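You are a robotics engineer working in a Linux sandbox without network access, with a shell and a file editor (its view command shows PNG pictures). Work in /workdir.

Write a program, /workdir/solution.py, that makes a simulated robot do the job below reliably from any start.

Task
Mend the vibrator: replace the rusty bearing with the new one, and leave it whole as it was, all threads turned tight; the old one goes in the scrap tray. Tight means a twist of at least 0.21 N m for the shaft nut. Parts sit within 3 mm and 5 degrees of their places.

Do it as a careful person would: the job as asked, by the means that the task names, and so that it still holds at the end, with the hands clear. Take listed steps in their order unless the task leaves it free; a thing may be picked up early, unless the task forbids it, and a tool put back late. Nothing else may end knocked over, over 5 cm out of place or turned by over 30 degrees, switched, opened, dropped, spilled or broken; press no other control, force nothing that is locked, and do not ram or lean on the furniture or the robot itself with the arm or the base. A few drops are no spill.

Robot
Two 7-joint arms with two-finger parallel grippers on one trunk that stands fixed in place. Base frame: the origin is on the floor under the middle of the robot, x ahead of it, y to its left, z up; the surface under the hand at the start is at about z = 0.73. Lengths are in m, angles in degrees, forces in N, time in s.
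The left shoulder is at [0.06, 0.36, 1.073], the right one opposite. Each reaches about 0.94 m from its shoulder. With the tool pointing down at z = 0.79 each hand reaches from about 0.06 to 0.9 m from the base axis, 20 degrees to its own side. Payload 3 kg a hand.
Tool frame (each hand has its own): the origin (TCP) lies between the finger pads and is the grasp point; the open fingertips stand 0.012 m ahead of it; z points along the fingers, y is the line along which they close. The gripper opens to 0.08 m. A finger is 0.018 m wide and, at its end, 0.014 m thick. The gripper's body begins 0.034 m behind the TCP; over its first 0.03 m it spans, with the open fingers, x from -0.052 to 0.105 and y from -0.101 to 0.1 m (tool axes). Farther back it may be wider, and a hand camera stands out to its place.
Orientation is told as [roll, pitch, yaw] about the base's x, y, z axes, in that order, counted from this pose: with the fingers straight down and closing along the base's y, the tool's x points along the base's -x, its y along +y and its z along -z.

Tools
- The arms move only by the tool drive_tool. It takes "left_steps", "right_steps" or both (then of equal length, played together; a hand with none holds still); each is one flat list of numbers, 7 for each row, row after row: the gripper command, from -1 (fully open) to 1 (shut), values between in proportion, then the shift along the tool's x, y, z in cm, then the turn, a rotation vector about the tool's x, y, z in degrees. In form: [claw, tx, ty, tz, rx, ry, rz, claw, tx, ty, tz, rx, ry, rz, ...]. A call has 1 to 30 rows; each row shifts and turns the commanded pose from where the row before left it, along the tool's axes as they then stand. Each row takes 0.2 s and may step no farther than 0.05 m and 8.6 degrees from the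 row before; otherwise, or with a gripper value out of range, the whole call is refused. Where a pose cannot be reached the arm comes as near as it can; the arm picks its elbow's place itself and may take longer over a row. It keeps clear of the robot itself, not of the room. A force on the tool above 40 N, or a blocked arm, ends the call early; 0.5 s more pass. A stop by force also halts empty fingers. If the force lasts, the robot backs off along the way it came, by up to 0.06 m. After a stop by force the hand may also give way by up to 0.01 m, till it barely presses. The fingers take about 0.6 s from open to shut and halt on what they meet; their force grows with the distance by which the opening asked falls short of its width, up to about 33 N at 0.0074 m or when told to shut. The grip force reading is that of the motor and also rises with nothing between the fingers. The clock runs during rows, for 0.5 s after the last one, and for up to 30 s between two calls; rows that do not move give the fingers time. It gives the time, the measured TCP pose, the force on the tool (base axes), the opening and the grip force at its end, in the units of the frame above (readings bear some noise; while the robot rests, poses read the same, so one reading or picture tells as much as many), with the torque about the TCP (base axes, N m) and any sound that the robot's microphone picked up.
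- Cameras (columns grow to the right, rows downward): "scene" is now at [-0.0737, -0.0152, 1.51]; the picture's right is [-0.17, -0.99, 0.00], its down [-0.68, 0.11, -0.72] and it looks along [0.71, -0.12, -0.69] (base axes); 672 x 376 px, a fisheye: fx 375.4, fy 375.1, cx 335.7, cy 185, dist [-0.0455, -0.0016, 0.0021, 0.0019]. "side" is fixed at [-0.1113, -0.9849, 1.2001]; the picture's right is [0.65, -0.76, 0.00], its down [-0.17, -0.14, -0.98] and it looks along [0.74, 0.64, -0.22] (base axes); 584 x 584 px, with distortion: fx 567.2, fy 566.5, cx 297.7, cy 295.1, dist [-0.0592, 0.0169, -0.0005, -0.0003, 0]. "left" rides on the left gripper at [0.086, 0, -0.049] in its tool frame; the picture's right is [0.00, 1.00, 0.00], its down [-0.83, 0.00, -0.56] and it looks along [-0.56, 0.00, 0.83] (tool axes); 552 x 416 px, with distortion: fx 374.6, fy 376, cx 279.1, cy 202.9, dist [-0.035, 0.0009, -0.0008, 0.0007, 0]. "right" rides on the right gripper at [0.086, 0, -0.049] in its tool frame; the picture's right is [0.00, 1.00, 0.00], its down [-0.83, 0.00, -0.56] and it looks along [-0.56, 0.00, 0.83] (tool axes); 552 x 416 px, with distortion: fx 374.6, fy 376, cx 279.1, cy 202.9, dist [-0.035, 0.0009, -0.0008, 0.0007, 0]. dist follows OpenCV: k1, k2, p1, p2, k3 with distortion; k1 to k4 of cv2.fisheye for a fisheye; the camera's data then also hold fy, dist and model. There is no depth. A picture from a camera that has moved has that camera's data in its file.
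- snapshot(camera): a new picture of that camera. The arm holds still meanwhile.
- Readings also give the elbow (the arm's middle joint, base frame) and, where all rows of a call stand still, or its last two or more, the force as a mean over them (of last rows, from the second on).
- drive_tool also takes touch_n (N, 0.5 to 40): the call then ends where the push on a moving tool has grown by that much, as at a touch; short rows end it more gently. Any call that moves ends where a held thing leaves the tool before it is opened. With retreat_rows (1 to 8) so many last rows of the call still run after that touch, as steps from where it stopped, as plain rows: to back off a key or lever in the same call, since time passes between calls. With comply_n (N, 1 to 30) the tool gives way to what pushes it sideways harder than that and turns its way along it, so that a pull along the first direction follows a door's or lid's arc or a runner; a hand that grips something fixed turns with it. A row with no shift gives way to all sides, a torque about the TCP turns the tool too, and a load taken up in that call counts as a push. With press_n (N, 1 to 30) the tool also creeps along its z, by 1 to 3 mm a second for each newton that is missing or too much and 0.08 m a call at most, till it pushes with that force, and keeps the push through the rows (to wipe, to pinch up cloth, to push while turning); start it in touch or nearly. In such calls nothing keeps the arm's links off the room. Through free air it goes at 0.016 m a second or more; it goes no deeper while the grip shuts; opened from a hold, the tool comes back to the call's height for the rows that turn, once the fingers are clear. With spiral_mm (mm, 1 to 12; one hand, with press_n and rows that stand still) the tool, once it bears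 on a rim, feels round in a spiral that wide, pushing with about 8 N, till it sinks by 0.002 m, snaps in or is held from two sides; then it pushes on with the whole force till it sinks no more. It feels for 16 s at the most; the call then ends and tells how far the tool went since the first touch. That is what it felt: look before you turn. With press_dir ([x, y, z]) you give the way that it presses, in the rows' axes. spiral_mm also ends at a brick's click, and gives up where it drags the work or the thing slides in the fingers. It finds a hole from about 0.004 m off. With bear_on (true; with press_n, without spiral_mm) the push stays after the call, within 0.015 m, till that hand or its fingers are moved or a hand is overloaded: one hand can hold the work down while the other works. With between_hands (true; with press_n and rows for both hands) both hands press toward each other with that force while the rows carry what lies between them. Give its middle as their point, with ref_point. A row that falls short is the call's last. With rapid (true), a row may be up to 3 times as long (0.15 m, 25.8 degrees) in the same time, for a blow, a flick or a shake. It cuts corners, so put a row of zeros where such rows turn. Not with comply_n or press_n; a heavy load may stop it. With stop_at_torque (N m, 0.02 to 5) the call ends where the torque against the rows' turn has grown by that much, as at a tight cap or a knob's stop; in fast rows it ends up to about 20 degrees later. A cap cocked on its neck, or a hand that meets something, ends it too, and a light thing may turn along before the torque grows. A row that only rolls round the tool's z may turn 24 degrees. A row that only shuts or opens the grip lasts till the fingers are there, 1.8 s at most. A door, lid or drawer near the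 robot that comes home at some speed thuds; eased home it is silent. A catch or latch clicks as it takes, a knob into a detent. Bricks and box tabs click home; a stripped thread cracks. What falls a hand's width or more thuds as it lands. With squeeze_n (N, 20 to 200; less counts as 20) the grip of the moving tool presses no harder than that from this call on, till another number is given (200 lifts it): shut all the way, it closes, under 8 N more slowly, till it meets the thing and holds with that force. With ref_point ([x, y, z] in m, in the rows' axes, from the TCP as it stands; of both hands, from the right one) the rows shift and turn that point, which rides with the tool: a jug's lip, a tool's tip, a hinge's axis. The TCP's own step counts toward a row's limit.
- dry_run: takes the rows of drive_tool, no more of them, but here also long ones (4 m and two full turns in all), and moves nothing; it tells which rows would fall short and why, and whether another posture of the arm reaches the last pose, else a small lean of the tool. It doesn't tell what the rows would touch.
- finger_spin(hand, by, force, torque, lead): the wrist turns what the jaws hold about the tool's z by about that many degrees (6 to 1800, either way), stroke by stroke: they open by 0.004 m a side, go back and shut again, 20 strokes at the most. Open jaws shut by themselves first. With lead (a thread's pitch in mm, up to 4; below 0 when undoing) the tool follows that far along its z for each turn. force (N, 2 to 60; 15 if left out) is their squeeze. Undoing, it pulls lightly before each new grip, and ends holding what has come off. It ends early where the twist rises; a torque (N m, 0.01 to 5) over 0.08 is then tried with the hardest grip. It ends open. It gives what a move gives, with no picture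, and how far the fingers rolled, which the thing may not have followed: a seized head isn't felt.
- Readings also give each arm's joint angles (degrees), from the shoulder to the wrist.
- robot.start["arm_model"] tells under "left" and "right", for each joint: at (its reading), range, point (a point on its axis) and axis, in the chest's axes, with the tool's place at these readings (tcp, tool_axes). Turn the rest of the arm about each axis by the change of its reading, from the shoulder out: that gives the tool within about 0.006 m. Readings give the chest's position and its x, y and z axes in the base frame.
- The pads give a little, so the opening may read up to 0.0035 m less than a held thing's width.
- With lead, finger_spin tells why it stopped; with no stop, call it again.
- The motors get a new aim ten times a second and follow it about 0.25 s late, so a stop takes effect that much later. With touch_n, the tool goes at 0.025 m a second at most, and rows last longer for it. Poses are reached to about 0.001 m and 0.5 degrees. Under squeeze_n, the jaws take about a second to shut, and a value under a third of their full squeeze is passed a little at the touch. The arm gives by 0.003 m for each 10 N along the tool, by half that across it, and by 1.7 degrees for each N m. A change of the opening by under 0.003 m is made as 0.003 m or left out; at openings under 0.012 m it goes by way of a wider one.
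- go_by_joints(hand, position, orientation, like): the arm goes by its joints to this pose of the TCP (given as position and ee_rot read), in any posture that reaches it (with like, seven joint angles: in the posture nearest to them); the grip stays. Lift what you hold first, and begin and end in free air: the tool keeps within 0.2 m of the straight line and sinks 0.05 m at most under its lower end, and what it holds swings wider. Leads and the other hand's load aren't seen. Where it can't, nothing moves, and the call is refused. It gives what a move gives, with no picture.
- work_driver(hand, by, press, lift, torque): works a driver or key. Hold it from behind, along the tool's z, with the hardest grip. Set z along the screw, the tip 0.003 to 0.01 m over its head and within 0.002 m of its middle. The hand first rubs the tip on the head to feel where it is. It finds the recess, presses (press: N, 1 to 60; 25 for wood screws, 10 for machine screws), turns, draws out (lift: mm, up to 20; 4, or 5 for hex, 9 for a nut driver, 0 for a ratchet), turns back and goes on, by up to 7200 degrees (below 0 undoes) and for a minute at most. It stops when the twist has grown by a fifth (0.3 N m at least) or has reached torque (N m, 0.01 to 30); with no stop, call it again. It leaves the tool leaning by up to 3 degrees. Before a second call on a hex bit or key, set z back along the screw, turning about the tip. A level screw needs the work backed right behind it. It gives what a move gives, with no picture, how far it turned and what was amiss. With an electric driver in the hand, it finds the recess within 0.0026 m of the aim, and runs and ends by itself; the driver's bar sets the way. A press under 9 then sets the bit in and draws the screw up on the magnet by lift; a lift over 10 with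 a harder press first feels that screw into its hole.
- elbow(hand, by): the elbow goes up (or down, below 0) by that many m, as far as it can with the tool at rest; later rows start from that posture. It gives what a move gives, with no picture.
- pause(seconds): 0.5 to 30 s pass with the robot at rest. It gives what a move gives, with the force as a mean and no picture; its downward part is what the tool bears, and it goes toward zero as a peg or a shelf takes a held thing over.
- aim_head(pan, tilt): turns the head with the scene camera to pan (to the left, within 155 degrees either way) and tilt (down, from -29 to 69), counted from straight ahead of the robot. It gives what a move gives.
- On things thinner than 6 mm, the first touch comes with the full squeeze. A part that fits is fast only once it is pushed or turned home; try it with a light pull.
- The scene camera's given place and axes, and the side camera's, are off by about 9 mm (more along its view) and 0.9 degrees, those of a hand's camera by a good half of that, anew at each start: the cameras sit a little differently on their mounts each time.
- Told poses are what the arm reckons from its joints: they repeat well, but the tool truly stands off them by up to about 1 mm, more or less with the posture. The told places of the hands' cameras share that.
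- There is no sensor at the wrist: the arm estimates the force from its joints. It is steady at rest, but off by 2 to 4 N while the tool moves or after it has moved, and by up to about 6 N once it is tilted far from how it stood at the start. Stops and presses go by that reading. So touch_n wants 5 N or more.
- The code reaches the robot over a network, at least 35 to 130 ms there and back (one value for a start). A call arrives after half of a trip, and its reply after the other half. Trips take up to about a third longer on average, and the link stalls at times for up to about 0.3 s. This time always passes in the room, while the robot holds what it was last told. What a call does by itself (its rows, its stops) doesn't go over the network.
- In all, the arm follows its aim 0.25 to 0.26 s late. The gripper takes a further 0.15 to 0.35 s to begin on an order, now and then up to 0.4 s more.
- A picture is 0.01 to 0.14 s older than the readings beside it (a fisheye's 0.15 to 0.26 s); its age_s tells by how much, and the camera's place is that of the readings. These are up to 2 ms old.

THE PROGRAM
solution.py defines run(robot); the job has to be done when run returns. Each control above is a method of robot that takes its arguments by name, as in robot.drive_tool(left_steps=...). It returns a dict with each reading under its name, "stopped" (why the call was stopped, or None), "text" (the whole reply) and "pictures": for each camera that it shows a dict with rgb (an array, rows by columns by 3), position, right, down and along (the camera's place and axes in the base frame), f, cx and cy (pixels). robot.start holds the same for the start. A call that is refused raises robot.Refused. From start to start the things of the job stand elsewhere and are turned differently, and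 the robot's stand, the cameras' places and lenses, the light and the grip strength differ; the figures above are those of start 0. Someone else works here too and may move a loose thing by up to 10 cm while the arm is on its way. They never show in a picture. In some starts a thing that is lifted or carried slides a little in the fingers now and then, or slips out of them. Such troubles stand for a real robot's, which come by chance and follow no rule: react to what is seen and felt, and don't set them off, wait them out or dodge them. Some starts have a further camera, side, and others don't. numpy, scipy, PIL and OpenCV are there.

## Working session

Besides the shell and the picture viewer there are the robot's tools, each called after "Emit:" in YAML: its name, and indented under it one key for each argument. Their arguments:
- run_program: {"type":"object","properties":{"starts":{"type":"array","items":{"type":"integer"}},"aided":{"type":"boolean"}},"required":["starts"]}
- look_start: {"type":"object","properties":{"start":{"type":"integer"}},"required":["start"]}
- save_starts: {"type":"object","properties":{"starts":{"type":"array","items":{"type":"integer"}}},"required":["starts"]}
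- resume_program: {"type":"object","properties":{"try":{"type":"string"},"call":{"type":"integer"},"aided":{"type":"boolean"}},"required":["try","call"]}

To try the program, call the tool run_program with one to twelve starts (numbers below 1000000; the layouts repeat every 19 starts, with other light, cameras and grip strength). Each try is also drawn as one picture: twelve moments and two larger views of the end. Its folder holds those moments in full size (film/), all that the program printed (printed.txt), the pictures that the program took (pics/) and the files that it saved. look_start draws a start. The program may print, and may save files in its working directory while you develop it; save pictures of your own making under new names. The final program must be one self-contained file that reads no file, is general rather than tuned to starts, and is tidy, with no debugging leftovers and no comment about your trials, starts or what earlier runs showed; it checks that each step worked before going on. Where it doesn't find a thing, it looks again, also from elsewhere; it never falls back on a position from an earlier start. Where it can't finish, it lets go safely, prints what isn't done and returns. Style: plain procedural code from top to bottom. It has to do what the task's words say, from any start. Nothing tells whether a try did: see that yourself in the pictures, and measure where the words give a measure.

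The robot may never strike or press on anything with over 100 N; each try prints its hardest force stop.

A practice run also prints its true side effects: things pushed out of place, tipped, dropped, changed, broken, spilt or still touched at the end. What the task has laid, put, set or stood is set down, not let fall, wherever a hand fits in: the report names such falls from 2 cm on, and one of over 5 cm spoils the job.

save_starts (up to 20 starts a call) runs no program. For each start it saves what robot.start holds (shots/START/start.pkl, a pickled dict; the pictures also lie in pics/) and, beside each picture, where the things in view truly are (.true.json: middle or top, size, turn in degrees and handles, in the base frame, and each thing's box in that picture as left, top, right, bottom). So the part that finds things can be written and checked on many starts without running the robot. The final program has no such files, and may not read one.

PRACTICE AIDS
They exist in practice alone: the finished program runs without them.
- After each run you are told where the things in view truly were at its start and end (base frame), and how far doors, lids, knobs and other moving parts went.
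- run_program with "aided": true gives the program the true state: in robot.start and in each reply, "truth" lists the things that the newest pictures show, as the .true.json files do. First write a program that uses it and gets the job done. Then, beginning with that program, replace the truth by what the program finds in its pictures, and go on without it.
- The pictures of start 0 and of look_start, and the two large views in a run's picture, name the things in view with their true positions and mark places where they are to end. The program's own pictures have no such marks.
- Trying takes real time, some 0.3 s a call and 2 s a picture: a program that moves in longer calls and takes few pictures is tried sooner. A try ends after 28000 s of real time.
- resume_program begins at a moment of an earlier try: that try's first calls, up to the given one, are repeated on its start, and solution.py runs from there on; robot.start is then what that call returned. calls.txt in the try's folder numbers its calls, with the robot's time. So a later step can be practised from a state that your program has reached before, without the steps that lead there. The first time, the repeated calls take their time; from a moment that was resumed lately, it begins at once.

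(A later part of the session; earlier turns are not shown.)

```bash
cd /workdir/src; sed -n 1,420p c_job.py
```

```text
# ---------------------------------------------------------------- looking around

GOOD_FIT = 0.45


def head_view():
    """A picture of the table from the head, with both arms out of the way."""
    for hand in SIDE:
        park(hand)
    view = look('scene')
    view['eye'] = view['eye'] + S['head shift']
    return view


def survey():
    """Find the motor, the tray and the new bearing roughly, and map the leaflet and the bare table."""
    for pan, tilt in ((0, 47), (15, 42), (-15, 52)):
        call('aim_head', pan=pan, tilt=tilt)
        call('pause', seconds=0.5)
        view = head_view()
        image, seen = from_above(view, (0.45, -0.35), MAP_CELL, (100, 140), TABLE)
        S['white']['scene'] = np.median(image[seen], axis=0)
        for name, z in (('cover', TABLE + SEAT['cover']), ('tray', TABLE), ('new bearing', TABLE)):
            found = guesses(view, name, np.array([0.7, 0, z]), 0.55)
            if found and found[0][1] > 0.4:
                S['at'][name] = found[0][0]
        if len(S['at']) == 3:
            break
    if 'cover' not in S['at']:
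        raise RuntimeError('the motor is not to be seen')
    rough = S['axis'] = S['at']['cover'][0]
    S['motor yaws'] = range(0, 360, 15)
    map_table(view)
    S['main'] = min(SIDE, key=lambda hand: np.linalg.norm(shoulder(hand) - rough) - 0.02 * SIDE[hand])
    pose = spot_part(use(S['main']), 'cover', rough, 0.13)
    if pose is None:
        raise RuntimeError('the hand camera does not show the cover')
    S['axis'], S['head shift'] = pose[0], pose[0] - rough
    S['at'] = {name: (p + S['head shift'], R) for name, (p, R) in S['at'].items()} | {'cover': pose}
    view['eye'] = view['eye'] + S['head shift']
    map_table(view)


def map_table(view):
    image, seen = from_above(view, MAP_CORNER, MAP_CELL, MAP_SHAPE, TABLE)
    shade = cv2.GaussianBlur(image / S['white']['scene'], (0, 0), 1.2)
    x, y = np.indices(MAP_SHAPE) * MAP_CELL + (MAP_CORNER - S['axis'][:2])[:, None, None]
    white = seen & (shade.min(2) > 1.3) & (x > -0.1) & (np.abs(y) < 0.7)
    white = cv2.morphologyEx(white.astype(np.uint8), cv2.MORPH_OPEN, np.ones((3, 3)))
    count, labels, stats, _ = cv2.connectedComponentsWithStats(grown(white, 0.01))
    S['leaflet'] = np.zeros(MAP_SHAPE, np.float32)
    for label in range(1, count):
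        if stats[label, cv2.CC_STAT_AREA] * MAP_CELL ** 2 > 0.02:
            outline = hull(np.argwhere((labels == label) & (white > 0))[:, ::-1])
            cv2.fillConvexPoly(S['leaflet'], outline.astype(np.int32), TABLE + 0.27)
    grey = seen & (shade.min(2) > 0.68) & (shade.max(2) < 1.4) & (np.ptp(shade, axis=2) < 0.15)
    near = (x > -0.36) & (x < 0.02) & (np.abs(y) < 0.55)
    S['bare'] = near & (grown((~grey).astype(np.uint8), 0.06) == 0) & (grown(S['leaflet'], 0.16) == 0)


def camera_on(point, distance, yaw, pitch=0):
    """The tool pose from which the hand's camera looks at a point."""
    R = tool_axes(yaw, pitch)
    return point - R @ (np.array([0.086, 0, -0.049]) + distance * np.array([-0.56, 0, 0.83])), R


def use(hand):
    """Put the other arm aside; at a hand's first use, learn how its camera sits."""
    for arm in SIDE:
        if arm != hand or abs(S['now'][arm + '_joint angles'][2]) > 55:
            park(arm)
    S['hand'], side = hand, SIDE[hand]
    for attempt in range(3):
        if hand in S['white']:
            return hand
        room = terrain(None, 0.14)
        spots = np.argwhere(S['bare'] & (room < TABLE + 0.04)) * MAP_CELL + MAP_CORNER
        wish = (S['axis'][0] - 0.2 - 0.04 * attempt, -side * (0.2 + 0.08 * attempt))
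        centre = np.r_[spots[np.linalg.norm(spots - wish, axis=1).argmin()], TABLE]
        S['claw'][hand] = -1
        views = []
        for distance, yaw, pitch in ((0.3, 0, 0), (0.17, -20, 0), (0.17, 80, 0), (0.18, 170, 0),
                                     (0.18, 120, 42), (0.3, 120, 42)):
            goal = camera_on(centre, distance, heading(hand, centre) + side * yaw, pitch)
            (move if views else travel)(hand, goal)
            views.append(look(hand))
        if fit_mount(hand, views, centre) < 0.0006:
            S['white'][hand] = np.median(np.vstack([v['image'][v['free'] > 0][::20] for v in views]), axis=0)
    if hand not in S['white']:
        raise RuntimeError(f'the {hand} camera could not be calibrated')
    return hand


def on_axis(height):
    return np.r_[S['axis'][:2], TABLE + height]


def lowest(name, pose):
    return place(pose, PARTS[name]['body'])[:, 2].min()


def in_front(name):
    """What may hide a part that sits on the motor."""
    if name not in S['stack'] or name == 'cover':
        return []
    above = [(other, S['at'][other]) for other in S['stack'] if SEAT[other] > SEAT[name] and other in S['at']]
    return above + [('shaft', (on_axis(SEAT['old bearing']), np.eye(3)))]


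def see(view, name, centre, reach):
    """The part's pose if the view shows it near centre; the pose is then remembered."""
    loose = [pose[0] for other, pose in S['at'].items() if other not in (name, 'tray', *S['stack'])]
    for (p, R), quality in find(view, name, centre, reach, in_front(name), name in S['fallen']):
        if quality > GOOD_FIT and all(np.linalg.norm(p - taken) > 0.012 for taken in loose):
            S['at'][name] = p, R
            if tilt_of(R) < 0.01 and np.linalg.norm(p - view['eye']) < 0.25:
                S['fallen'].discard(name)
            return p, R
    return None


def spot_part(hand, name, centre, reach):
    """Look for a part around centre from high up, from one side and then from others."""
    for yaw in (0, 50, -50):
        target = centre + UP * PARTS[name]['height']
        goal = camera_on(target, 0.36 if centre[2] < TABLE + 0.01 else 0.22, heading(hand, centre) + yaw)
        if in_reach(hand, goal) and clearance(hand, goal, 0.08, terrain(None, 0.02)) > 0.01:
            travel(hand, goal)
            pose = see(look(hand), name, centre, reach)
            if pose is not None:
                return pose
    return None


def nearest_hand(point):
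    return min(SIDE, key=lambda hand: np.linalg.norm(shoulder(hand) - point) - 0.15 * (hand == S['main']))


def find_on_shaft(name):
    """Look whether the part sits on the shaft, at whatever height, and note it there if so."""
    hand = use(S['main'])
    travel(hand, camera_on(on_axis(0.19 if name == 'cover' else 0.14), 0.18, heading(hand, S['axis'])))
    view = look(hand)
    S['stack'].append(name)
    fits = [(pose, quality) for height in np.arange(SEAT[name], min(SEAT[name] + 0.04, 0.16), 0.002)
            for pose, quality in find(view, name, on_axis(height), 0.002, in_front(name))[:1] if quality > GOOD_FIT]
    offsets = [np.linalg.norm((pose[0] - S['axis'])[:2]) for pose, _ in fits]
    if fits and min(offsets) < 0.003:
        S['at'][name] = fits[np.argmin(offsets)][0]
        S['fallen'].discard(name)
    else:
        S['stack'].pop()


def locate(name):
    """Find a part that is not where it was thought to be."""
    last = np.r_[S['at'].get(name, [S['axis']])[0][:2], TABLE]
    if name in S['stack']:
        S['stack'].remove(name)
    if name != 'tray' and np.linalg.norm((last - S['axis'])[:2]) < 0.06:
        find_on_shaft(name)
        if name in S['stack']:
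            return
    S['at'].pop(name, None)
    S['fallen'].add(name)
    if spot_part(use(nearest_hand(last)), name, last, 0.2):
        return
    for (p, _), _ in guesses(head_view(), name, on_axis(0), 0.65):
        if spot_part(use(nearest_hand(p)), name, p, 0.1):
            return
    for x, y in ((-0.25, 0), (-0.25, -0.3), (0, -0.25), (0.15, 0), (0, 0.25), (-0.25, 0.3)):
        p = on_axis(0) + [x, y, 0]
        if spot_part(use(nearest_hand(p)), name, p, 0.25):
            return
    raise LookupError(f'the {name} is not to be found')


# ---------------------------------------------------------------- taking hold and setting down

# Where a part is gripped, its width there, and the tool's pitch at the motor:
# over the spacer and the bearing an upright hand would meet the end of the shaft.
GRIP = {'cover': ([0, 0, 0.0995], 0.0255, 0), 'nut': ([0, 0, 0.0085], 0.0285, 0),
        'upper weight': ([0.0115, 0, 0.006], 0.0525, 0), 'lower weight': ([0.0115, 0, 0.006], 0.0525, 0),
        'spacer': ([0, 0, 0.006], 0.027, 42),
        'old bearing': ([0, 0, 0.0135], 0.04, 42), 'new bearing': ([0, 0, 0.0135], 0.04, 42)}


def open_width(name):
    return min(GRIP[name][1] + 0.024, 0.08)


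def grip_pose(name, pose, yaw, pitch):
    return place(pose, GRIP[name][0]) + UP * (0.0075 + 0.003 * abs(pitch) / 42), tool_axes(yaw, pitch)


def grip_yaws(name):
    """The tool's yaws at which the fingers find opposite faces of the part as it lies."""
    R = S['at'][name][1]
    sideways = 35 < tilt_of(R) < 145
    x, y, _ = R[:, 2 if sideways else 0]
    any_way = not sideways and 'weight' not in name and (tilt_of(R) < 90 or 'bearing' not in name)
    step = (30 if name == 'nut' else 5) if any_way else 180
    return np.degrees(np.arctan2(y, x)) + 90 * ('weight' in name) + np.arange(0, 360, step)


def all_grips(name, hands):
    """Grips (hand, yaw, pitch), first those that come along the part's own axis and suit the wrist."""
    p, R = S['at'][name]

    def rank(grip):
        hand, yaw, pitch = grip
        handy = heading(hand, p) + 160 * SIDE[hand] if pitch > 0 else mid_yaw(hand, p)
        return round(lean(R.T @ tool_axes(yaw, pitch)) / 15), hands.index(hand), abs(pitch), abs(wrap(yaw - handy))

    return sorted(((hand, yaw, pitch) for hand in hands for yaw in grip_yaws(name)
                   for pitch in (0, 20, -20, 35, 47)), key=rank)


def choose_grip(name, choices):
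    """The first of the choices that is in reach and has room."""
    for margin, sunk in ((0.03, 0.0005), (0.012, 0.0005), (0.004, 0.0005), (0.004, 0.006)):
        room = terrain(name, margin)
        for hand, yaw, pitch in choices:
            goal = grip_pose(name, S['at'][name], yaw, pitch)
            if in_reach(hand, goal) and clearance(hand, goal, open_width(name), room) > -sunk:
                return hand, yaw, pitch
    return None


def holds(hand, width):
    return abs(S['now'][hand + '_opening'] - width) < 0.005 and S['now'][hand + '_gripper_force'] > 10


def close_on(hand, name):
    jaws(hand, 0)
    S['width'] = max(S['now'][hand + '_opening'], 0.012) if name in S['fallen'] else GRIP[name][1]
    if not holds(hand, S['width']):
        raise RuntimeError(f'the fingers missed the {name}')
    S['held'] = {name: (hand, compose(inverse(tool(hand)), S['at'][name]))}


def held_pose(name):
    hand, held = S['held'][name]
    return compose(tool(hand), held)


def let_go(hand, name):
    S['at'][name] = held_pose(name)
    S['held'] = {}
    jaws(hand, open_width(name))


def check_hold(hand, name):
    """Measure how the part lies in the fingers; returns that pose in the tool's frame."""
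    if not holds(hand, S['width']):
        raise RuntimeError(f'the {name} has left the fingers')
    view = look(hand)
    p, R = held_pose(name)
    pose, quality = fit(view, name, (p, R), [1.5, 1.5, 0.3, 0.5, 0.5, 3])
    position, axes = tool(hand)
    starts = [(p, R)]
    if quality < 0.65:
        starts += [(position + turn(a * axes[:, 1]) @ (p - position) + axes @ [x, 0, z], turn(a * axes[:, 1]) @ R)
                   for a in (0, -10, 10) for x in (0, -0.005, 0.005) for z in (0, 0.005, 0.01)]
    slid, slid_quality = max((fit(view, name, start, [3, 3, 3, 5, 5, 5], blur=6) for start in starts),
                             key=lambda result: result[1])
    if slid_quality > quality + 0.07:
        pose, quality = slid, slid_quality
    if quality < GOOD_FIT:
        raise RuntimeError(f'it is not clear how the {name} lies in the fingers')
    S['held'] = {name: (hand, compose(inverse(tool(hand)), pose))}
    return S['held'][name][1]


def reach_down(hand, name, z):
    """Lower the open fingers round a part. A touch is tried again harder, since the reading may be off."""
    slack = 0.007 if name in S['fallen'] else 0.002
    if all(feel(hand, z, force, 0.004) and tool(hand)[0][2] > z + slack for force in (8, 12)):
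        raise RuntimeError(f'the fingers met something above the {name}')


def pick_up(name, hand, yaw, pitch):
    """Take a part off the table; returns False where it lies otherwise than thought and needs another grip."""
    use(hand)
    S['claw'][hand] = claw_for(open_width(name))
    p, R = S['at'][name]
    travel(hand, raised(grip_pose(name, (p, R), yaw, pitch), 0.06))
    pose = see(look(hand), name, np.r_[p[:2], lowest(name, (p, R)) if name in S['fallen'] else p[2]], 0.12)
    if pose is None:
        raise RuntimeError(f'the {name} is no longer where it was')
    turned = min(wrap(grip_yaws(name) - yaw), key=abs)
    if np.linalg.norm(pose[0] - p) > 0.012 or abs(turned) > 15 or tilt_of(R.T @ pose[1]) > 20:
        return False
    goal = grip_pose(name, pose, yaw + turned, pitch)
    settle(hand, raised(goal, 0.03))
    reach_down(hand, name, goal[0][2])
    close_on(hand, name)
    return True


def standing(name, spot, R):
    """The pose of a part that is turned so and just touches the level of spot."""
    return spot - UP * lowest(name, (np.zeros(3), R)), R


def lower_onto(hand, name, z):
    """Lower the held part till it stands on a surface at height z, and let go."""
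    rest = z + tool(hand)[0][2] - lowest(name, held_pose(name))
    for force in (7, 11):
        if not feel(hand, rest - 0.012, force):
            raise RuntimeError(f'nothing bears the {name}')
        if tool(hand)[0][2] < rest + 0.003:
            break
    if tool(hand)[0][2] > rest + 0.012:
        raise RuntimeError(f'something lies under the {name}')
    let_go(hand, name)
    move(hand, raised(S['aim'][hand], 0.06))


def righted(hand, name):
    """How the held part is to be turned so that it stands as upright as the hand's bulk allows."""
    held, axes = S['held'][name][1], S['aim'][hand][1]
    R = axes @ held[1]
    if 'bearing' in name and tilt_of(R) > 135:
        return R
    tip = np.cross(R[:, 2], UP) + [1e-9, 0, 0]
    for share in np.linspace(1, 0, 61):
        turned = turn(tip / np.linalg.norm(tip) * tilt_of(R) * share) @ R
        goal = compose(standing(name, on_axis(0), turned), inverse(held))
        if clearance(hand, goal, open_width(name), np.full(MAP_SHAPE, TABLE)) > -0.002:
            break
    return turned


def set_down(name, wish, turns=(), both=False):
    """Stand the held part on a free place near wish, turned by one of turns if the arm can do that."""
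    hand, held = S['held'][name]
    R, room = righted(hand, name), terrain(name, 0.03)
    spots = free_spots(name, wish)[:80]
    for by, spot in ((by, spot) for by in [*turns, 0, 45, -45, 90, -90, 135, -135] for spot in spots):
        goal = compose(standing(name, spot, level(by) @ R), inverse(held))
        shared = not both or all(np.linalg.norm((spot - shoulder(h))[:2]) < 0.7 for h in SIDE)
        if shared and in_reach(hand, goal, 0.03) and clearance(hand, goal, open_width(name), room) > -0.0025:
            break
    else:
        raise RuntimeError(f'there is no place for the {name}')
    travel(hand, goal)
    lower_onto(hand, name, TABLE)
    if see(look(hand), name, spot, 0.12) is None:
        raise RuntimeError(f'the {name} is not to be seen where it was set down')


def restage(name):
    """Move a part to the front of the motor, upright and turned as it is to sit there."""
    grip = choose_grip(name, all_grips(name, sorted(SIDE, key=lambda hand: hand != S['main'])))
    if grip is None:
        raise LookupError(f'no hand can get at the {name}')
    if pick_up(name, *grip):
        period = PARTS[name]['period'] or 30
        by = wrap(yaw_of(S['home'][name][1]) - yaw_of(righted(grip[0], name)), period)
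        set_down(name, on_axis(0) - [0.23, 0, 0], (by, by - np.sign(by) * period, by / 2),
                 both=grip[0] != S['main'] or name == 'old bearing')


# ---------------------------------------------------------------- the nut

def rolls(hand, by, swing):
    count = int(abs(by) / swing - 0.01) + 1
    return [[S['claw'][hand], 0, 0, 0, 0, 0, -by / count]] * count


def grip_nut(hand, yaw, lift):
    """Open, wind the wrist to this yaw, and take the nut that stands so far above its seat."""
    S['claw'][hand] = claw_for(0.04)
    drive(hand, still(hand) + rolls(hand, yaw - wrist_yaw(hand, S['aim'][hand]), 22.5) + still(hand))
    S['at']['nut'] = on_axis(SEAT['nut'] + lift), level(yaw)
    settle(hand, raised(grip_pose('nut', S['at']['nut'], yaw, 0), 0.0005))
    jaws(hand, 0)
    if not holds(hand, GRIP['nut'][1]):
        raise RuntimeError('the fingers missed the nut')


def stroke_ends(hand):
    """The ends of the wrist's stroke, with the nut's corners in the grooves of the pads at both."""
    low = mid_yaw(hand, S['axis']) - 135
    low += wrap(yaw_of(S['at']['nut'][1]) - low, 30)
    return low, low + 270


def unscrew(hand):
    """Turn the nut till a light pull lifts it off its thread."""
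    low, high = stroke_ends(hand)
    lift = S['at']['nut'][0][2] - TABLE - SEAT['nut']
    for stroke in range(16):
        grip_nut(hand, low, min(lift, 0.007))
        drive(hand, rolls(hand, high - low, 22.5 if stroke else 12) + still(hand, 2))
        lift += 0.00125 * (high - low) / 360
        if lift > 0.007:
            S['at']['nut'] = on_axis(SEAT['nut'] + 0.007), level(high)
            close_on(hand, 'nut')
            if not feel(hand, tool(hand)[0][2] + 0.008, 7, 0.002):
                return
            S['held'] = {}
    raise RuntimeError('the nut does not come off')


def tighten(hand):
    """Run the nut down, and in small steps turn it on till it bears well over the twist that is asked."""
    low, high = stroke_ends(hand)
    idle = []
    for stroke in range(14):
        grip_nut(hand, high, max(0.007 - 0.00094 * (stroke + 0.5), 0))
        twists, widths = [], []
        while wrist_yaw(hand, S['aim'][hand]) > low + 1:
            drive(hand, rolls(hand, -3, 3) + still(hand, 3))
            twists.append(S['now'][hand + '_moment'][2])
            widths.append(S['now'][hand + '_opening'])
            idle += twists[:len(idle) == stroke]
```

```bash
cd /workdir/src; sed -n 421,900p c_job.py; cat z_debug.py
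```

```text
            borne = np.mean(twists[-3:]) - np.median(idle)
            print('TW', stroke, round(wrist_yaw(hand, S['aim'][hand]) - high), twists[-1], round(borne, 2), widths[-1])
            if len(twists) > 2 and borne > (0.28 if widths[-1] > min(widths) + 0.0006 else 0.38):
                print('TIGHT', stroke, np.median(idle), borne, twists[-3:])
                return
            if borne < 0.12:
                left = low - wrist_yaw(hand, S['aim'][hand])
                drive(hand, rolls(hand, left, 22.5 if stroke < 6 else 8) + still(hand, 2), stop_at_torque=0.25)
                twists = []
    raise RuntimeError('the nut does not come tight')


# ---------------------------------------------------------------- the steps of the job

WEIGHT_LEAD = 4


def motor_yaw(name):
    """The tool's yaw for taking a part off the motor and putting it on."""
    hand = S['main']
    if 'weight' in name:
        middle = mid_yaw(hand, S['axis'])
        return middle + wrap(S['motor yaws'][0] + 90 - middle, 180)
    return 125 * SIDE[hand] if GRIP[name][2] else 0


def note_weights(hand):
    """See how the weights are turned while the nut still holds them."""
    travel(hand, (on_axis(SEAT['nut'] + 0.066), tool_axes(0, 0)))
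    view = look(hand)
    weight = (see(view, 'nut', on_axis(SEAT['nut']), 0.01)
              and see(view, 'upper weight', on_axis(SEAT['upper weight']), 0.004))
    if not weight:
        raise RuntimeError('nut and weights are not to be seen')
    S['motor yaws'] = [yaw_of(weight[1])]


def lift_off(name):
    """Take the topmost part off the motor."""
    hand = use(S['main'])
    S['claw'][hand] = claw_for(open_width(name))
    if name == 'nut' and len(S['motor yaws']) > 1:
        note_weights(hand)
    p, R = S['at'].setdefault(name, (on_axis(SEAT[name]), level(S['motor yaws'][0])))
    yaw = motor_yaw(name)
    yaw += min(wrap(grip_yaws(name) - yaw), key=abs)
    goal = grip_pose(name, (p, R), yaw, GRIP[name][2])
    above = at_height(goal, max(goal[0][2], STUD_TOP) + 0.025)
    travel(hand, above)
    settle(hand, above)
    reach_down(hand, name, goal[0][2])
    pose = see(look(hand), name, p, 0.006)
    if pose is None:
        raise RuntimeError(f'the {name} is not to be seen on the motor')
    print('HOME', name, wrap(yaw_of(pose[1]), 180), pose[0][:2] * 1000)
    home = level(S['motor yaws'][0]) if 'weight' in name else pose[1]
    S['home'].setdefault(name, (np.r_[pose[0][:2], TABLE + SEAT[name]], home))
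    if name == 'nut':
        S['axis'] = S['home'][name][0]
        unscrew(hand)
    else:
        settle(hand, grip_pose(name, pose, yaw + min(wrap(grip_yaws(name) - yaw), key=abs), GRIP[name][2]))
        close_on(hand, name)
    clear = tool(hand)[0][2] + STUD_TOP + 0.008 - held_pose(name)[0][2]
    if name == 'cover':
        move(hand, raised(S['aim'][hand], 0.016), 0.002, touch_n=40)
    if all(feel(hand, clear, force, 0.005) for force in (12, 18)):
        raise RuntimeError(f'the {name} sticks on the shaft')
    S['stack'].remove(name)


def take_off(name):
    """Take a part off the motor, unless it is off already, and stand it on the table."""
    if name in S['stack']:
        lift_off(name)
        aside = {'cover': [-0.18, -0.36, 0], 'old bearing': [-0.23, 0, 0]}.get(name, [-0.23, -0.14, 0])
        set_down(name, on_axis(0) + np.multiply(aside, [1, SIDE[S['main']], 1]), both=name == 'old bearing')


def tray_goal(hand, held, axes, spare):
    """A tool pose that lays the bearing, held so and with the tool leaning as axes do, inside the tray."""
    p, R = S['at']['tray']
    load = place(held, PARTS['old bearing']['body'])
    handy = heading(hand, p) + 172 * SIDE[hand] if lean(axes) > 10 else mid_yaw(hand, p)
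    offsets = sorted(block((-0.04, 0.04), (-0.025, 0.025), (0.004, 0.004))[::2], key=np.linalg.norm)
    for margin in (0.015, 0.01, 0.005):
        room = terrain('old bearing', margin)
        for change in (0, -15, 15, -30, 30, -45, 45, -60, 60, -90, 90):
            turned = level(handy + change - wrist_yaw(hand, (p, axes))) @ axes @ held[1]
            for offset in offsets:
                goal = compose(standing('old bearing', p + R @ offset, turned), inverse(held))
                if in_reach(hand, goal, spare) and clearance(hand, goal, open_width('old bearing'), room, load) > 0:
                    return goal
    return None


def in_tray(name):
    x, y, _ = place(inverse(S['at']['tray']), place(S['at'][name], PARTS[name]['body'])).T
    return np.abs(x).max() < 0.082 and np.abs(y).max() < 0.062


def scrap_grip(hand, name):
    """A grip on the bearing with which the hand reaches into the tray."""
    for spare in (0.02, 0.006):
        for pitch in (0, 20, 35):
            grip = choose_grip(name, [grip for grip in all_grips(name, [hand]) if grip[2] == pitch])
            pose = grip and grip_pose(name, S['at'][name], *grip[1:])
            if grip and tray_goal(hand, compose(inverse(pose), S['at'][name]), pose[1], spare):
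                return grip
    return None


def watch_tray():
    """Look where the tray stands now; returns the hand that is nearer to it."""
    def nearer():
        return min(SIDE, key=lambda hand: np.linalg.norm(shoulder(hand) - S['at']['tray'][0]))

    if 'tray' not in S['at'] or spot_part(use(nearer()), 'tray', S['at']['tray'][0], 0.15) is None:
        locate('tray')
    return nearer()


def scrap(name):
    """Lay the rusty bearing in the tray."""
    take_off(name)
    hand = watch_tray()
    for _ in range(6):
        grip = scrap_grip(hand, name)
        if grip is None and in_tray(name):
            return
        if grip is None:
            restage(name)
        elif pick_up(name, *grip):
            break
    else:
        raise LookupError('the tray is out of reach')
    held, axes = S['held'][name][1], S['aim'][hand][1]
    goal = tray_goal(hand, held, axes, 0.015) or tray_goal(hand, held, axes, 0.004)
    if goal is None:
        raise RuntimeError('the tray is out of reach')
    travel(hand, goal)
    lower_onto(hand, name, TABLE + 0.004)
    seen = see(look(hand), name, np.r_[S['at'][name][0][:2], TABLE + 0.004], 0.03)
    watch_tray()
    if seen is None or not in_tray(name):
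        raise RuntimeError('the old bearing is not to be seen in the tray')


def fitting_grips(name):
    """The grips with which the main arm can carry a part from the table straight onto the motor."""
    hand, yaw, pitch = S['main'], motor_yaw(name), GRIP[name][2]
    R = S['at'][name][1]
    if tilt_of(R) > 0.01:
        return []
    if name in ('cover', 'nut', 'spacer'):
        return [(hand, yaw + change, pitch) for change in (0, 30, -30, 60, -60, 90, -90, 120, -120)]
    turned = wrap(yaw_of(R) - yaw_of(S['home'][name][1]), PARTS[name]['period'])
    return [(hand, yaw + turned, pitch)] if 'weight' in name or abs(turned) < 25 else []


def seat_goal(hand, name, held):
    """The tool pose that puts the held part at its home."""
    p, R = S['home'][name]
    turned = wrap(wrist_yaw(hand, compose((p, R), inverse(held))) - motor_yaw(name))
    if name == 'cover':
        R = level(yaw_of(compose(tool(hand), held)[1]))
    elif name in ('nut', 'spacer'):
        R = level(-turned) @ R
    elif name == 'new bearing':
        R = level(wrap(turned, 180) - turned) @ R
    return compose((p, R), inverse(held))


def thread_on(hand, name):
    """Lower the held part over the shaft as far as it goes by itself; returns the tool's goal."""
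    over = STUD_TOP + 0.005 - S['home'][name][0][2]
    travel(hand, raised(seat_goal(hand, name, S['held'][name][1]), over + 0.005))
    short = {'nut': 0.007, 'cover': 0.012}.get(name, 0)
    for nudge in ((0, 0), (0, 0), (1, 0), (-1, 0), (0, 1), (0, -1)):
        goal = seat_goal(hand, name, check_hold(hand, name))
        goal = goal[0] + np.r_[nudge, 0] * 0.0012, goal[1]
        settle(hand, raised(goal, over))
        for force in (7, 12):
            feel(hand, goal[0][2] + (0.002 if name == 'nut' else -0.005), force)
            if tool(hand)[0][2] < goal[0][2] + short + 0.0015:
                return goal
        move(hand, raised(goal, over), 0.005)
    raise RuntimeError(f'the {name} does not go onto the shaft')


def put_on(name):
    """Fetch a part from the table and fit it to the motor."""
    hand = S['main']
    S['home']['new bearing'] = S['home']['old bearing']
    take_off(name)
    if name not in S['at']:
        locate(name)
    for _ in range(10):
        grip = choose_grip(name, fitting_grips(name))
        if grip is None:
            restage(name)
        elif pick_up(name, *grip):
            break
    else:
        raise LookupError(f'the {name} cannot be taken as the motor needs it')
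    goal = thread_on(hand, name)
    if 'weight' in name:
        p, R = S['home'][name]
        lead = compose((held_pose(name)[0], level(WEIGHT_LEAD) @ R), inverse(S['held'][name][1]))
        move(hand, lead)
    if name == 'cover':
        S['heard'] = []
        feel(hand, goal[0][2] - 0.014, 36, 0.0015)
        print('COVER', S['heard'], tool(hand)[0][2] - goal[0][2])
    let_go(hand, name)
    S['stack'].append(name)
    if name == 'nut':
        tighten(hand)
        jaws(hand, open_width(name))
    move(hand, at_height(S['aim'][hand], max(STUD_TOP, tool(hand)[0][2]) + 0.03))
    view = look(hand)
    pose = see(view, name, S['home'][name][0], 0.01)
    if name == 'nut':
        weight = see(view, 'upper weight', S['home']['upper weight'][0], 0.004)
        print('WEIGHT', weight and wrap(yaw_of(weight[1]), 180), wrap(S['motor yaws'][0], 180), [t['yaw'] for t in S['now'].get('truth') or [] if 'moon' in t['name']])
    if pose is None or np.linalg.norm(pose[0] - S['home'][name][0]) > 0.0025:
        raise RuntimeError(f'the {name} is not in its place')


def make_safe():
    """After a mishap, put down what is still held and lift the empty hand clear."""
    hand = S['hand']
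    for name in list(S['held']):
        p = held_pose(name)[0]
        if holds(hand, S['width']) and np.linalg.norm((p - S['axis'])[:2]) < 0.006 and p[2] < STUD_TOP:
            feel(hand, tool(hand)[0][2] + TABLE + SEAT[name] - p[2])
        elif holds(hand, S['width']):
            set_down(name, on_axis(0) - [0.23, 0, 0])
            return
        let_go(hand, name)
    if S['claw'][hand] > 0.9:
        jaws(hand, min(S['now'][hand + '_opening'] + 0.02, 0.08))
    z = tool(hand)[0][2]
    if z < STUD_TOP + 0.05:
        feel(hand, z + 0.06, 20, 0.005)


def persist(step, name):
    """Do a step of the job; after a mishap, find the part anew and do the step again."""
    for attempt in range(8):
        try:
            if attempt:
                make_safe()
                locate(name)
            return step(name)
        except RuntimeError as mishap:
            print(f'Trouble with the {name}: {mishap}.')
    raise LookupError(f'the {name} gives too much trouble')


def run(robot):
    S.clear()
    S.update({'robot': robot, 'now': dict(robot.start), 'claw': {'left': -1, 'right': -1}, 'hand': 'right',
              'mount': {}, 'white': {}, 'head shift': np.zeros(3), 'leaflet': np.zeros(MAP_SHAPE, np.float32),
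              'motor yaws': [], 'at': {}, 'home': {}, 'held': {}, 'fallen': set(), 'heard': [],
              'stack': ['old bearing', 'spacer', 'lower weight', 'upper weight', 'nut', 'cover']})
    S['aim'] = {hand: tool(hand) for hand in SIDE}
    steps = ([(take_off, name) for name in S['stack'][::-1]] + [(scrap, 'old bearing')]
             + [(put_on, name) for name in ['new bearing'] + S['stack'][1:]])
    try:
        survey()
        while steps:
            persist(*steps[0])
            steps.pop(0)
        print('The vibrator is mended.')
    except (RuntimeError, LookupError) as reason:
        print(f'Giving up: {reason}. Not done:', ', '.join(f"{step.__name__.replace('_', ' ')} the {name}"
                                                          for step, name in steps))
    try:
        if steps:
            make_safe()
        for hand in SIDE:
            park(hand)
    except RuntimeError as reason:
        print(f'The hands could not be taken clear: {reason}.')


# ---- development only
import pickle, traceback, time as _time
np.set_printoptions(precision=4, suppress=True, linewidth=200)
_print = print; _OUT = open('trace.txt', 'w')
def print(*a, **k): _print(*a, file=_OUT, flush=True)
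_LOG = []; _N = [0]; _T = {}
_call, _see, _check_hold, _fit_mount, _run, _find = call, see, check_hold, fit_mount, run, find
def _fmt(pose): return f"{(pose[0] * 1000).round(1).tolist()} yaw {yaw_of(pose[1]):.1f} tilt {tilt_of(pose[1]):.1f}"
def _dump():
    pickle.dump(_LOG, open('log.pkl', 'wb'))
def call(control, **arguments):
    import sys
    r = _call(control, **arguments); _N[0] += 1
    fr = sys._getframe(1); names = []
    while fr and len(names) < 4:
        n = fr.f_code.co_name
        if n not in ('drive', 'inner', 'call'): names.append(n)
        fr = fr.f_back
    head = f"#{_N[0]} [{S['now']['time_s']:.0f}] {'<'.join(names)}"
    if control == 'drive_tool':
        h = 'left' if 'left_steps' in arguments else 'right'
        opt = {k: v for k, v in arguments.items() if 'steps' not in k}
        ex = [l for l in r['text'].split('\n') if not l.startswith(('time_s', 'left_', 'right_', 'chest', 'head pan', 'stop')) and 'joints allow' not in l]
        st = (r['stopped'] or '').replace('the commanded pose', '')[:150]
        if 'changed by as much' in st: st = 'TOUCH ' + st[11:17]
        print(head, h[0], f"n={len(arguments[h + '_steps']) // 7}", opt or '', 'p', r[h + '_position'], 'e', r[h + '_ee_rot'], 'F', r[h + '_wrist_force'], 'Mz', r[h + '_moment'][2], 'o', r[h + '_opening'], 'g', r[h + '_gripper_force'], st, *ex)
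    elif control == 'snapshot':
        c = arguments['camera']; print(head, 'PIC', c)
        _LOG.append(dict(n=_N[0], camera=c, now={k: v for k, v in S['now'].items() if k not in ('pictures', 'arm_model')}, picture={k: v for k, v in r['pictures'][c].items() if k != 'rgb'}, mount=dict(S['mount']), white=dict(S['white']), at=dict(S['at']), held=dict(S['held']), stack=list(S['stack']), axis=S.get('axis'), who=names, finds=[]))
        for t in r.get('truth') or []:
            if t['name'] == 'leaflet': continue
            cc = t.get('centre', t.get('top')); key = (t['name'], tuple(cc), t['yaw'], t.get('tilt'))
            if key not in _T: _T[key] = 1; print('        T', t['name'], cc, t['yaw'], t.get('tilt'))
    else: print(head, control, arguments if control != 'dry_run' else '', r['text'][-300:] if control in ('dry_run', 'finger_spin') else '')
    return r
def find(view, name, centre, reach, others=(), fallen=False):
    out = _find(view, name, centre, reach, others, fallen)
    if reach < 0.003: return out
    print('      find', name, 'FALLEN' * fallen, ' | '.join(f'{_fmt(p)} q {q:.2f}' for p, q in out[:1]), [round(q, 2) for _, q in out[1:6]])
    if _LOG: _LOG[-1]['finds'].append((name, np.array(centre), reach, out, fallen))
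    return out
def check_hold(hand, name):
    before = S['held'][name][1]; out = _check_hold(hand, name); d = compose(inverse(before), out)
    print('      held', name, _fmt(compose(tool(hand), out)), 'change', _fmt(d)); return out
def fit_mount(hand, views, centre):
    told = S['mount'][hand]; out = _fit_mount(hand, views, centre); d = compose(inverse(told), S['mount'][hand])
    print('      mount', hand, f'{out * 1000:.2f}', (d[0] * 1000).round(1), Rotation.from_matrix(d[1]).as_rotvec(degrees=True).round(2)); return out
def _trace(name):
    f = globals()[name]
    def inner(*a, **k):
        print('==', name, [x for x in a if isinstance(x, (str, int, float, np.floating))])
        return f(*a, **k)
    inner.__name__ = name
    globals()[name] = inner
for _n in ('take_off', 'put_on', 'scrap', 'restage', 'locate', 'pick_up', 'set_down', 'make_safe'): _trace(_n)
def run(robot):
    try: _run(robot)
    except Exception: print(traceback.format_exc()[-700:])
    finally:
        _dump(); pickle.dump({k: v for k, v in S.items() if k not in ('robot', 'now')}, open('state.pkl', 'wb'))
        print('END', S['now']['time_s'], 'calls', _N[0], 'pics', len(_LOG), 'cpu', round(_time.process_time()))
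def _resume(robot, run):
    S.update(pickle.load(open(f'/workdir/runs/{run}/state.pkl', 'rb'))); S['robot'] = robot; S['now'] = dict(robot.start); S['aim'] = {h: tool(h) for h in SIDE}
    S['claw'] = {h: 1 if S['now'][h + '_gripper_force'] > 10 else claw_for(S['now'][h + '_opening']) for h in SIDE}
```

```bash
cd /workdir; python dev/sm.py 021 2>&1 | cut -c1-220 | head -120; cat dev/lg.py dev/vt.py dev/sm.py
```

```text
## 021_start0
   Trouble with the nut: stopped in row 18 (right hand): the held thing left the tool. @ #79 [159] follow<travel<set_down<take_off r n=18  p [0.4805, -0.199, 0
   Trouble with the lower weight: stopped in row 5 (right hand): the held thing left the tool. @ #260 [510] follow<travel<thread_on<put_on r n=23  p [0.4579, -0.2173, 
   TIGHT 8 0.04 0.383 [0.41, 0.45, 0.41]
   WEIGHT 0.420 0.156 [-89.0, -89.0]
   COVER ['snap'] -0.000
   The vibrator is mended.
   END 824.5 calls 423 pics 77 cpu 25
## 021_start1
   Trouble with the upper weight: the upper weight is not to be seen on the motor. @ #119 [221] look<lift_off<take_off<persist PIC right
   Trouble with the upper weight: the upper weight is not in its place. @ #316 [588] look<put_on<persist<run PIC right
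   Trouble with the upper weight: the upper weight is not to be seen on the motor. @ #324 [604] look<lift_off<take_off<put_on PIC right
   Trouble with the upper weight: the upper weight is not to be seen on the motor. @ #333 [620] look<lift_off<take_off<put_on PIC right
   Trouble with the upper weight: the upper weight is not to be seen on the motor. @ #339 [634] look<lift_off<take_off<put_on PIC right
   TIGHT 8 0.03 0.4 [0.36, 0.46, 0.47]
   WEIGHT None 2.665 [-91.0, -91.0]
   Trouble with the nut: the nut is not in its place. @ #453 [857] look<put_on<persist<run PIC right
   Trouble with the nut: the nut is not to be seen on the motor. @ #462 [873] look<lift_off<take_off<put_on PIC right
   Trouble with the nut: the nut is not to be seen on the motor. @ #470 [885] look<lift_off<take_off<put_on PIC right
   Trouble with the nut: the nut is not to be seen on the motor. @ #479 [897] look<lift_off<take_off<put_on PIC right
   Trouble with the nut: the nut is not to be seen on the motor. @ #487 [909] look<lift_off<take_off<put_on PIC right
   TIGHT 8 0.07 0.416 [0.53, 0.36, 0.57]
   WEIGHT None 2.665 [-95.0, -95.0]
   Trouble with the nut: the nut is not in its place. @ #623 [1191] look<put_on<persist<run PIC right
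   Trouble with the nut: the nut is not to be seen on the motor. @ #629 [1205] look<lift_off<take_off<put_on PIC right
   TIGHT 8 0.07 0.433 [0.47, 0.5, 0.54]
   WEIGHT None 2.665 [-96.0, -95.0]
   Trouble with the nut: the nut is not in its place. @ #814 [1576] look<put_on<persist<run PIC right
   Giving up: the nut gives too much trouble. Not done: put on the nut, put on the cover @ #814 [1576] look<put_on<persist<run PIC right
   END 1585.2 calls 816 pics 101 cpu 32
## 021_start2
   TIGHT 8 0.01 0.426 [0.44, 0.34, 0.53]
   WEIGHT -1.658 0.370 [-92.0, -92.0]
   COVER ['snap'] -4.461e-05
   The vibrator is mended.
   END 719.8 calls 372 pics 51 cpu 12
## 021_start4
   Trouble with the old bearing: the fingers missed the old bearing. @ #159 [314] jaws<close_on<pick_up<scrap l n=2  p [0.4409, 0.102, 0.7531
   TIGHT 8 -0.13 0.383 [0.12, 0.19, 0.45]
   WEIGHT -0.000 0.037 [-90.0, -90.0]
   COVER ['snap'] -0.000
   The vibrator is mended.
   END 727.8 calls 360 pics 54 cpu 17
## 021_start5
   Trouble with the lower weight: stopped in row 1 (right hand): the force on the tool passed its limit at 40 N (the readings are from after the stop). @ #248 [483] jaws<close_on<pick_up<put_on r n=2  p [0.3685, -0.1206,
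   Giving up: no hand can get at the lower weight. Not done: put on the lower weight, put on the upper weight, put on the nut, put on the cover @ #262 [510] look<spot_part<locate<persist PIC right
   END 516.4 calls 263 pics 57 cpu 19
## 021_start6
   Trouble with the new bearing: stopped in row 16 (right hand): the held thing left the tool. @ #187 [384] follow<travel<thread_on<put_on r n=20  p [0.6062, -0.0984, 
   Trouble with the spacer: stopped in row 12 (right hand): the held thing left the tool. @ #213 [438] follow<travel<thread_on<put_on r n=24  p [0.4872, -0.0619, 
   Trouble with the spacer: the spacer is no longer where it was. @ #226 [487] look<pick_up<restage<put_on PIC left
   Giving up: no hand can get at the spacer. Not done: put on the spacer, put on the lower weight, put on the upper weight, put on the nut, put on the cover @ #230 [504] look<spot_part<locate<persist PIC right
   END 516.4 calls 231 pics 46 cpu 44
## 021_start7
   TIGHT 8 0.08 0.443 [0.44, 0.52, 0.61]
   WEIGHT None 0.011 [-91.0, -91.0]
   COVER ['snap'] -0.000
   The vibrator is mended.
   END 766.3 calls 382 pics 80 cpu 22
## 021_start8
   Trouble with the nut: the nut does not come off. @ #139 [273] follow<move<feel<unscrew r n=6 {'touch_n': 7} p [0.6781, -0
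   TIGHT 8 -0.08 0.47 [0.4, 0.39, 0.38]
   WEIGHT None -3.532 [-91.0, -93.0]
   Trouble with the nut: the nut is not in its place. @ #450 [875] look<put_on<persist<run PIC right
   Trouble with the nut: the nut is not to be seen on the motor. @ #459 [892] look<lift_off<take_off<put_on PIC right
   Trouble with the nut: the nut is not to be seen on the motor. @ #465 [903] look<lift_off<take_off<put_on PIC right
   Trouble with the nut: the nut is not to be seen on the motor. @ #471 [914] look<lift_off<take_off<put_on PIC right
   Trouble with the nut: the nut is not to be seen on the motor. @ #477 [924] look<lift_off<take_off<put_on PIC right
   Trouble with the nut: the nut is not to be seen on the motor. @ #485 [937] look<lift_off<take_off<put_on PIC right
   Trouble with the nut: the nut is not to be seen on the motor. @ #491 [948] look<lift_off<take_off<put_on PIC right
   Trouble with the nut: the nut is not to be seen on the motor. @ #497 [958] look<lift_off<take_off<put_on PIC right
   Giving up: the nut gives too much trouble. Not done: put on the nut, put on the cover @ #497 [958] look<lift_off<take_off<put_on PIC right
   END 966.8 calls 499 pics 65 cpu 18
## 021_start9
   Trouble with the old bearing: the fingers missed the old bearing. @ #173 [344] jaws<close_on<pick_up<scrap l n=2  p [0.3389, 0.039, 0.7506
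   Trouble with the new bearing: stopped in row 6 (right hand): the held thing left the tool. @ #229 [466] follow<travel<thread_on<put_on r n=15  p [0.5471, 0.0262, 0
   TIGHT 8 0.02 0.383 [0.44, 0.32, 0.45]
   WEIGHT -0.040 -0.079 [-90.0, -90.0]
   COVER ['snap'] 0.000
   The vibrator is mended.
   END 774.9 calls 378 pics 66 cpu 22
## 021_start10
   Trouble with the old bearing: the old bearing is not to be seen in the tray. @ #190 [372] look<spot_part<watch_tray<scrap PIC left
   Giving up: no hand can get at the old bearing. Not done: scrap the old bearing, put on the new bearing, put on the spacer, put on the lower weight, put on the u @ #209 [416] look<spot_part<watch_tray<scrap PIC left
   END 421.0 calls 210 pics 40 cpu 15
## 021_start11
   Trouble with the cover: stopped in row 16 (right hand): the held thing left the tool. @ #26 [50] follow<travel<set_down<take_off r n=23  p [0.5801, -0.3997, 0
   Trouble with the lower weight: stopped in row 10 (right hand): the held thing left the tool. @ #102 [207] follow<travel<set_down<take_off r n=21  p [0.5618, -0.0473,
   Giving up: no hand can get at the lower weight. Not done: put on the lower weight, put on the upper weight, put on the nut, put on the cover @ #224 [449] look<put_on<persist<run PIC right
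   END 458.7 calls 226 pics 51 cpu 16
## 021_start17
   Trouble with the cover: something lies under the cover. @ #28 [54] follow<move<feel<lower_onto l n=10 {'touch_n': 11} p [0.5011,
   Trouble with the cover: something lies under the cover. @ #31 [62] follow<move<feel<lower_onto l n=10 {'touch_n': 11} p [0.4185,
   Trouble with the cover: something lies under the cover. @ #34 [66] follow<move<feel<lower_onto l n=10 {'touch_n': 11} p [0.4195,
   Trouble with the cover: something lies under the cover. @ #37 [70] follow<move<feel<lower_onto l n=10 {'touch_n': 11} p [0.4204,
   Trouble with the cover: something lies under the cover. @ #40 [74] follow<move<feel<lower_onto l n=10 {'touch_n': 11} p [0.42, 0
   Trouble with the cover: something lies under the cover. @ #43 [78] follow<move<feel<lower_onto l n=10 {'touch_n': 11} p [0.4195,
   Trouble with the cover: something lies under the cover. @ #46 [82] follow<move<feel<lower_onto l n=10 {'touch_n': 11} p [0.4203,
   Trouble with the cover: something lies under the cover. @ #49 [86] follow<move<feel<lower_onto l n=10 {'touch_n': 11} p [0.4196,
   Giving up: the cover gives too much trouble. Not done: take off the cover, take off the nut, take off the upper weight, take off the lower weight, take off the  @ #49 [86] follow<move<feel<lower_onto l n=10 {'touch_n'
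   The hands could not be taken clear: something lies under the cover. @ #52 [90] follow<move<feel<lower_onto l n=10 {'touch_n': 11} p [0.4193,
   END 89.8 calls 52 pics 9 cpu 4
exec(open('/workdir/dev/vt.py').read())
import glob,os
def logs(run):
    d=f'/workdir/runs/{run}'
    L=pickle.load(open(d+'/log.pkl','rb'))
    P=sorted(p for p in glob.glob(d+'/pics/*.png') if not os.path.basename(p).startswith('000_'))
    P=sorted(P,key=lambda p:int(os.path.basename(p).split('_')[0]))
    assert len(P)>=len(L),(len(P),len(L))
    P=P[-len(L):] if len(P)>len(L) else P
    for e,p in zip(L,P):
        assert e['camera'] in p,(e['camera'],p)
        e['file']=p
    return {e['n']:e for e in L}
def view_of(e):
    S['mount']=dict(e['mount']); S['white'].update(e['white']); S['at']=dict(e['at']); S['stack']=list(e['stack']); S['axis']=e['axis']; S['held']=dict(e['held'])
    return make_view(dict(e['picture'],rgb=np.array(Image.open(e['file']).convert('RGB'))),e['camera'],e['now'])
SEAT={'cover': 0.080, 'nut': 0.143, 'upper weight': 0.131, 'lower weight': 0.119, 'spacer': 0.107,'old bearing': 0.087, 'new bearing': 0.087}
def others_of(name):
    if name not in S['stack'] or name=='cover': return []
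    return [(o,S['at'][o]) for o in S['stack'] if SEAT[o]>SEAT[name] and o in S['at']]+[('shaft',(np.r_[S['axis'][:2],.817],np.eye(3)))]
import sys,pickle,time,numpy as np,cv2
from PIL import Image
np.set_printoptions(precision=4, suppress=True, linewidth=170)
exec(open('/workdir/src/a_vision.py').read())
S['mount']={}
S['white']={c:np.float32([140,140,136]) for c in ('left','right','scene')}
def load(f):
    d=pickle.load(open(f,'rb')); c=list(d['pictures'])[0]; v=make_view(d['pictures'][c],c,d); v['reply']=d; return v
def draw(v,items,sc=2,crop=None):
    im=cv2.resize(v['rgb'],None,fx=sc,fy=sc,interpolation=cv2.INTER_CUBIC).copy()
    cs,_=cv2.findContours(cv2.resize((v['free']<.5).astype(np.uint8),None,fx=sc,fy=sc),cv2.RETR_LIST,cv2.CHAIN_APPROX_NONE); cv2.drawContours(im,cs,-1,(255,0,255),1)
    for name,pose in items:
        P=edges_of(name,pose,v['eye'])[0]; P=P[~hidden(P,v['eye'],name,pose)]
        for u in project(v,P): cv2.circle(im,tuple(int(k) for k in np.round(((u+.5)*sc-.5)*16)),12,(0,255,0),-1,cv2.LINE_AA,4)
    return im
def sheet(ims,cols,out='/tmp/m.png'):
    h=max(i.shape[0] for i in ims); w=max(i.shape[1] for i in ims)
    W=np.zeros((h*((len(ims)+cols-1)//cols),w*cols,3),np.uint8)
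    for i,im in enumerate(ims): W[h*(i//cols):h*(i//cols)+im.shape[0],w*(i%cols):w*(i%cols)+im.shape[1]]=im
    Image.fromarray(W).save(out)
def zoom(v,name,pose,px=480):
    u=project(v,pose[0]+PARTS[name]['points']@pose[1].T); lo=np.clip(u.min(0),0,[552,416]); hi=np.clip(u.max(0),0,[552,416]); c=(lo+hi)/2; sc=px/((hi-lo).max()+16)
    M=np.array([[sc,0,px/2-c[0]*sc],[0,sc,px/2-c[1]*sc]]); im=cv2.warpAffine(v['rgb'],M,(px,px),flags=cv2.INTER_CUBIC)
    fm=cv2.warpAffine((v['free']<.5).astype(np.uint8),M,(px,px)); cs,_=cv2.findContours(fm,cv2.RETR_LIST,cv2.CHAIN_APPROX_NONE); cv2.drawContours(im,cs,-1,(255,0,255),1)
    P=edges_of(name,pose,v['eye'])[0]; P=P[~hidden(P,v['eye'],name,pose)]
    for q in project(v,P): cv2.circle(im,tuple(int(k) for k in np.round((M[:,:2]@q+M[:,2])*16)),14,(0,255,0),-1,cv2.LINE_AA,4)
    return im
import sys,glob,re
for pat in sys.argv[1:]:
  for d in sorted(glob.glob(f'/workdir/runs/{pat}*'),key=lambda s:(s.split('_')[0],int(s.split('start')[1].split('_')[0]))):
    try: T=open(d+'/trace.txt').read().split('\n')
    except: continue
    print('##',d.split('/')[-1])
    last=''
    for l in T:
        if l.startswith('#'): last=l
        if re.match(r'Trouble|Giving|The hands|Traceback|\w+Error',l): print('  ',l[:160],'@',last[:70])
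        elif re.match(r'TIGHT|WEIGHT|COVER|END|The vib|DROP',l): print('  ',re.sub(r'(\d\.\d{3})\d+',r'\1',l.replace('np.float64',''))[:160])
```

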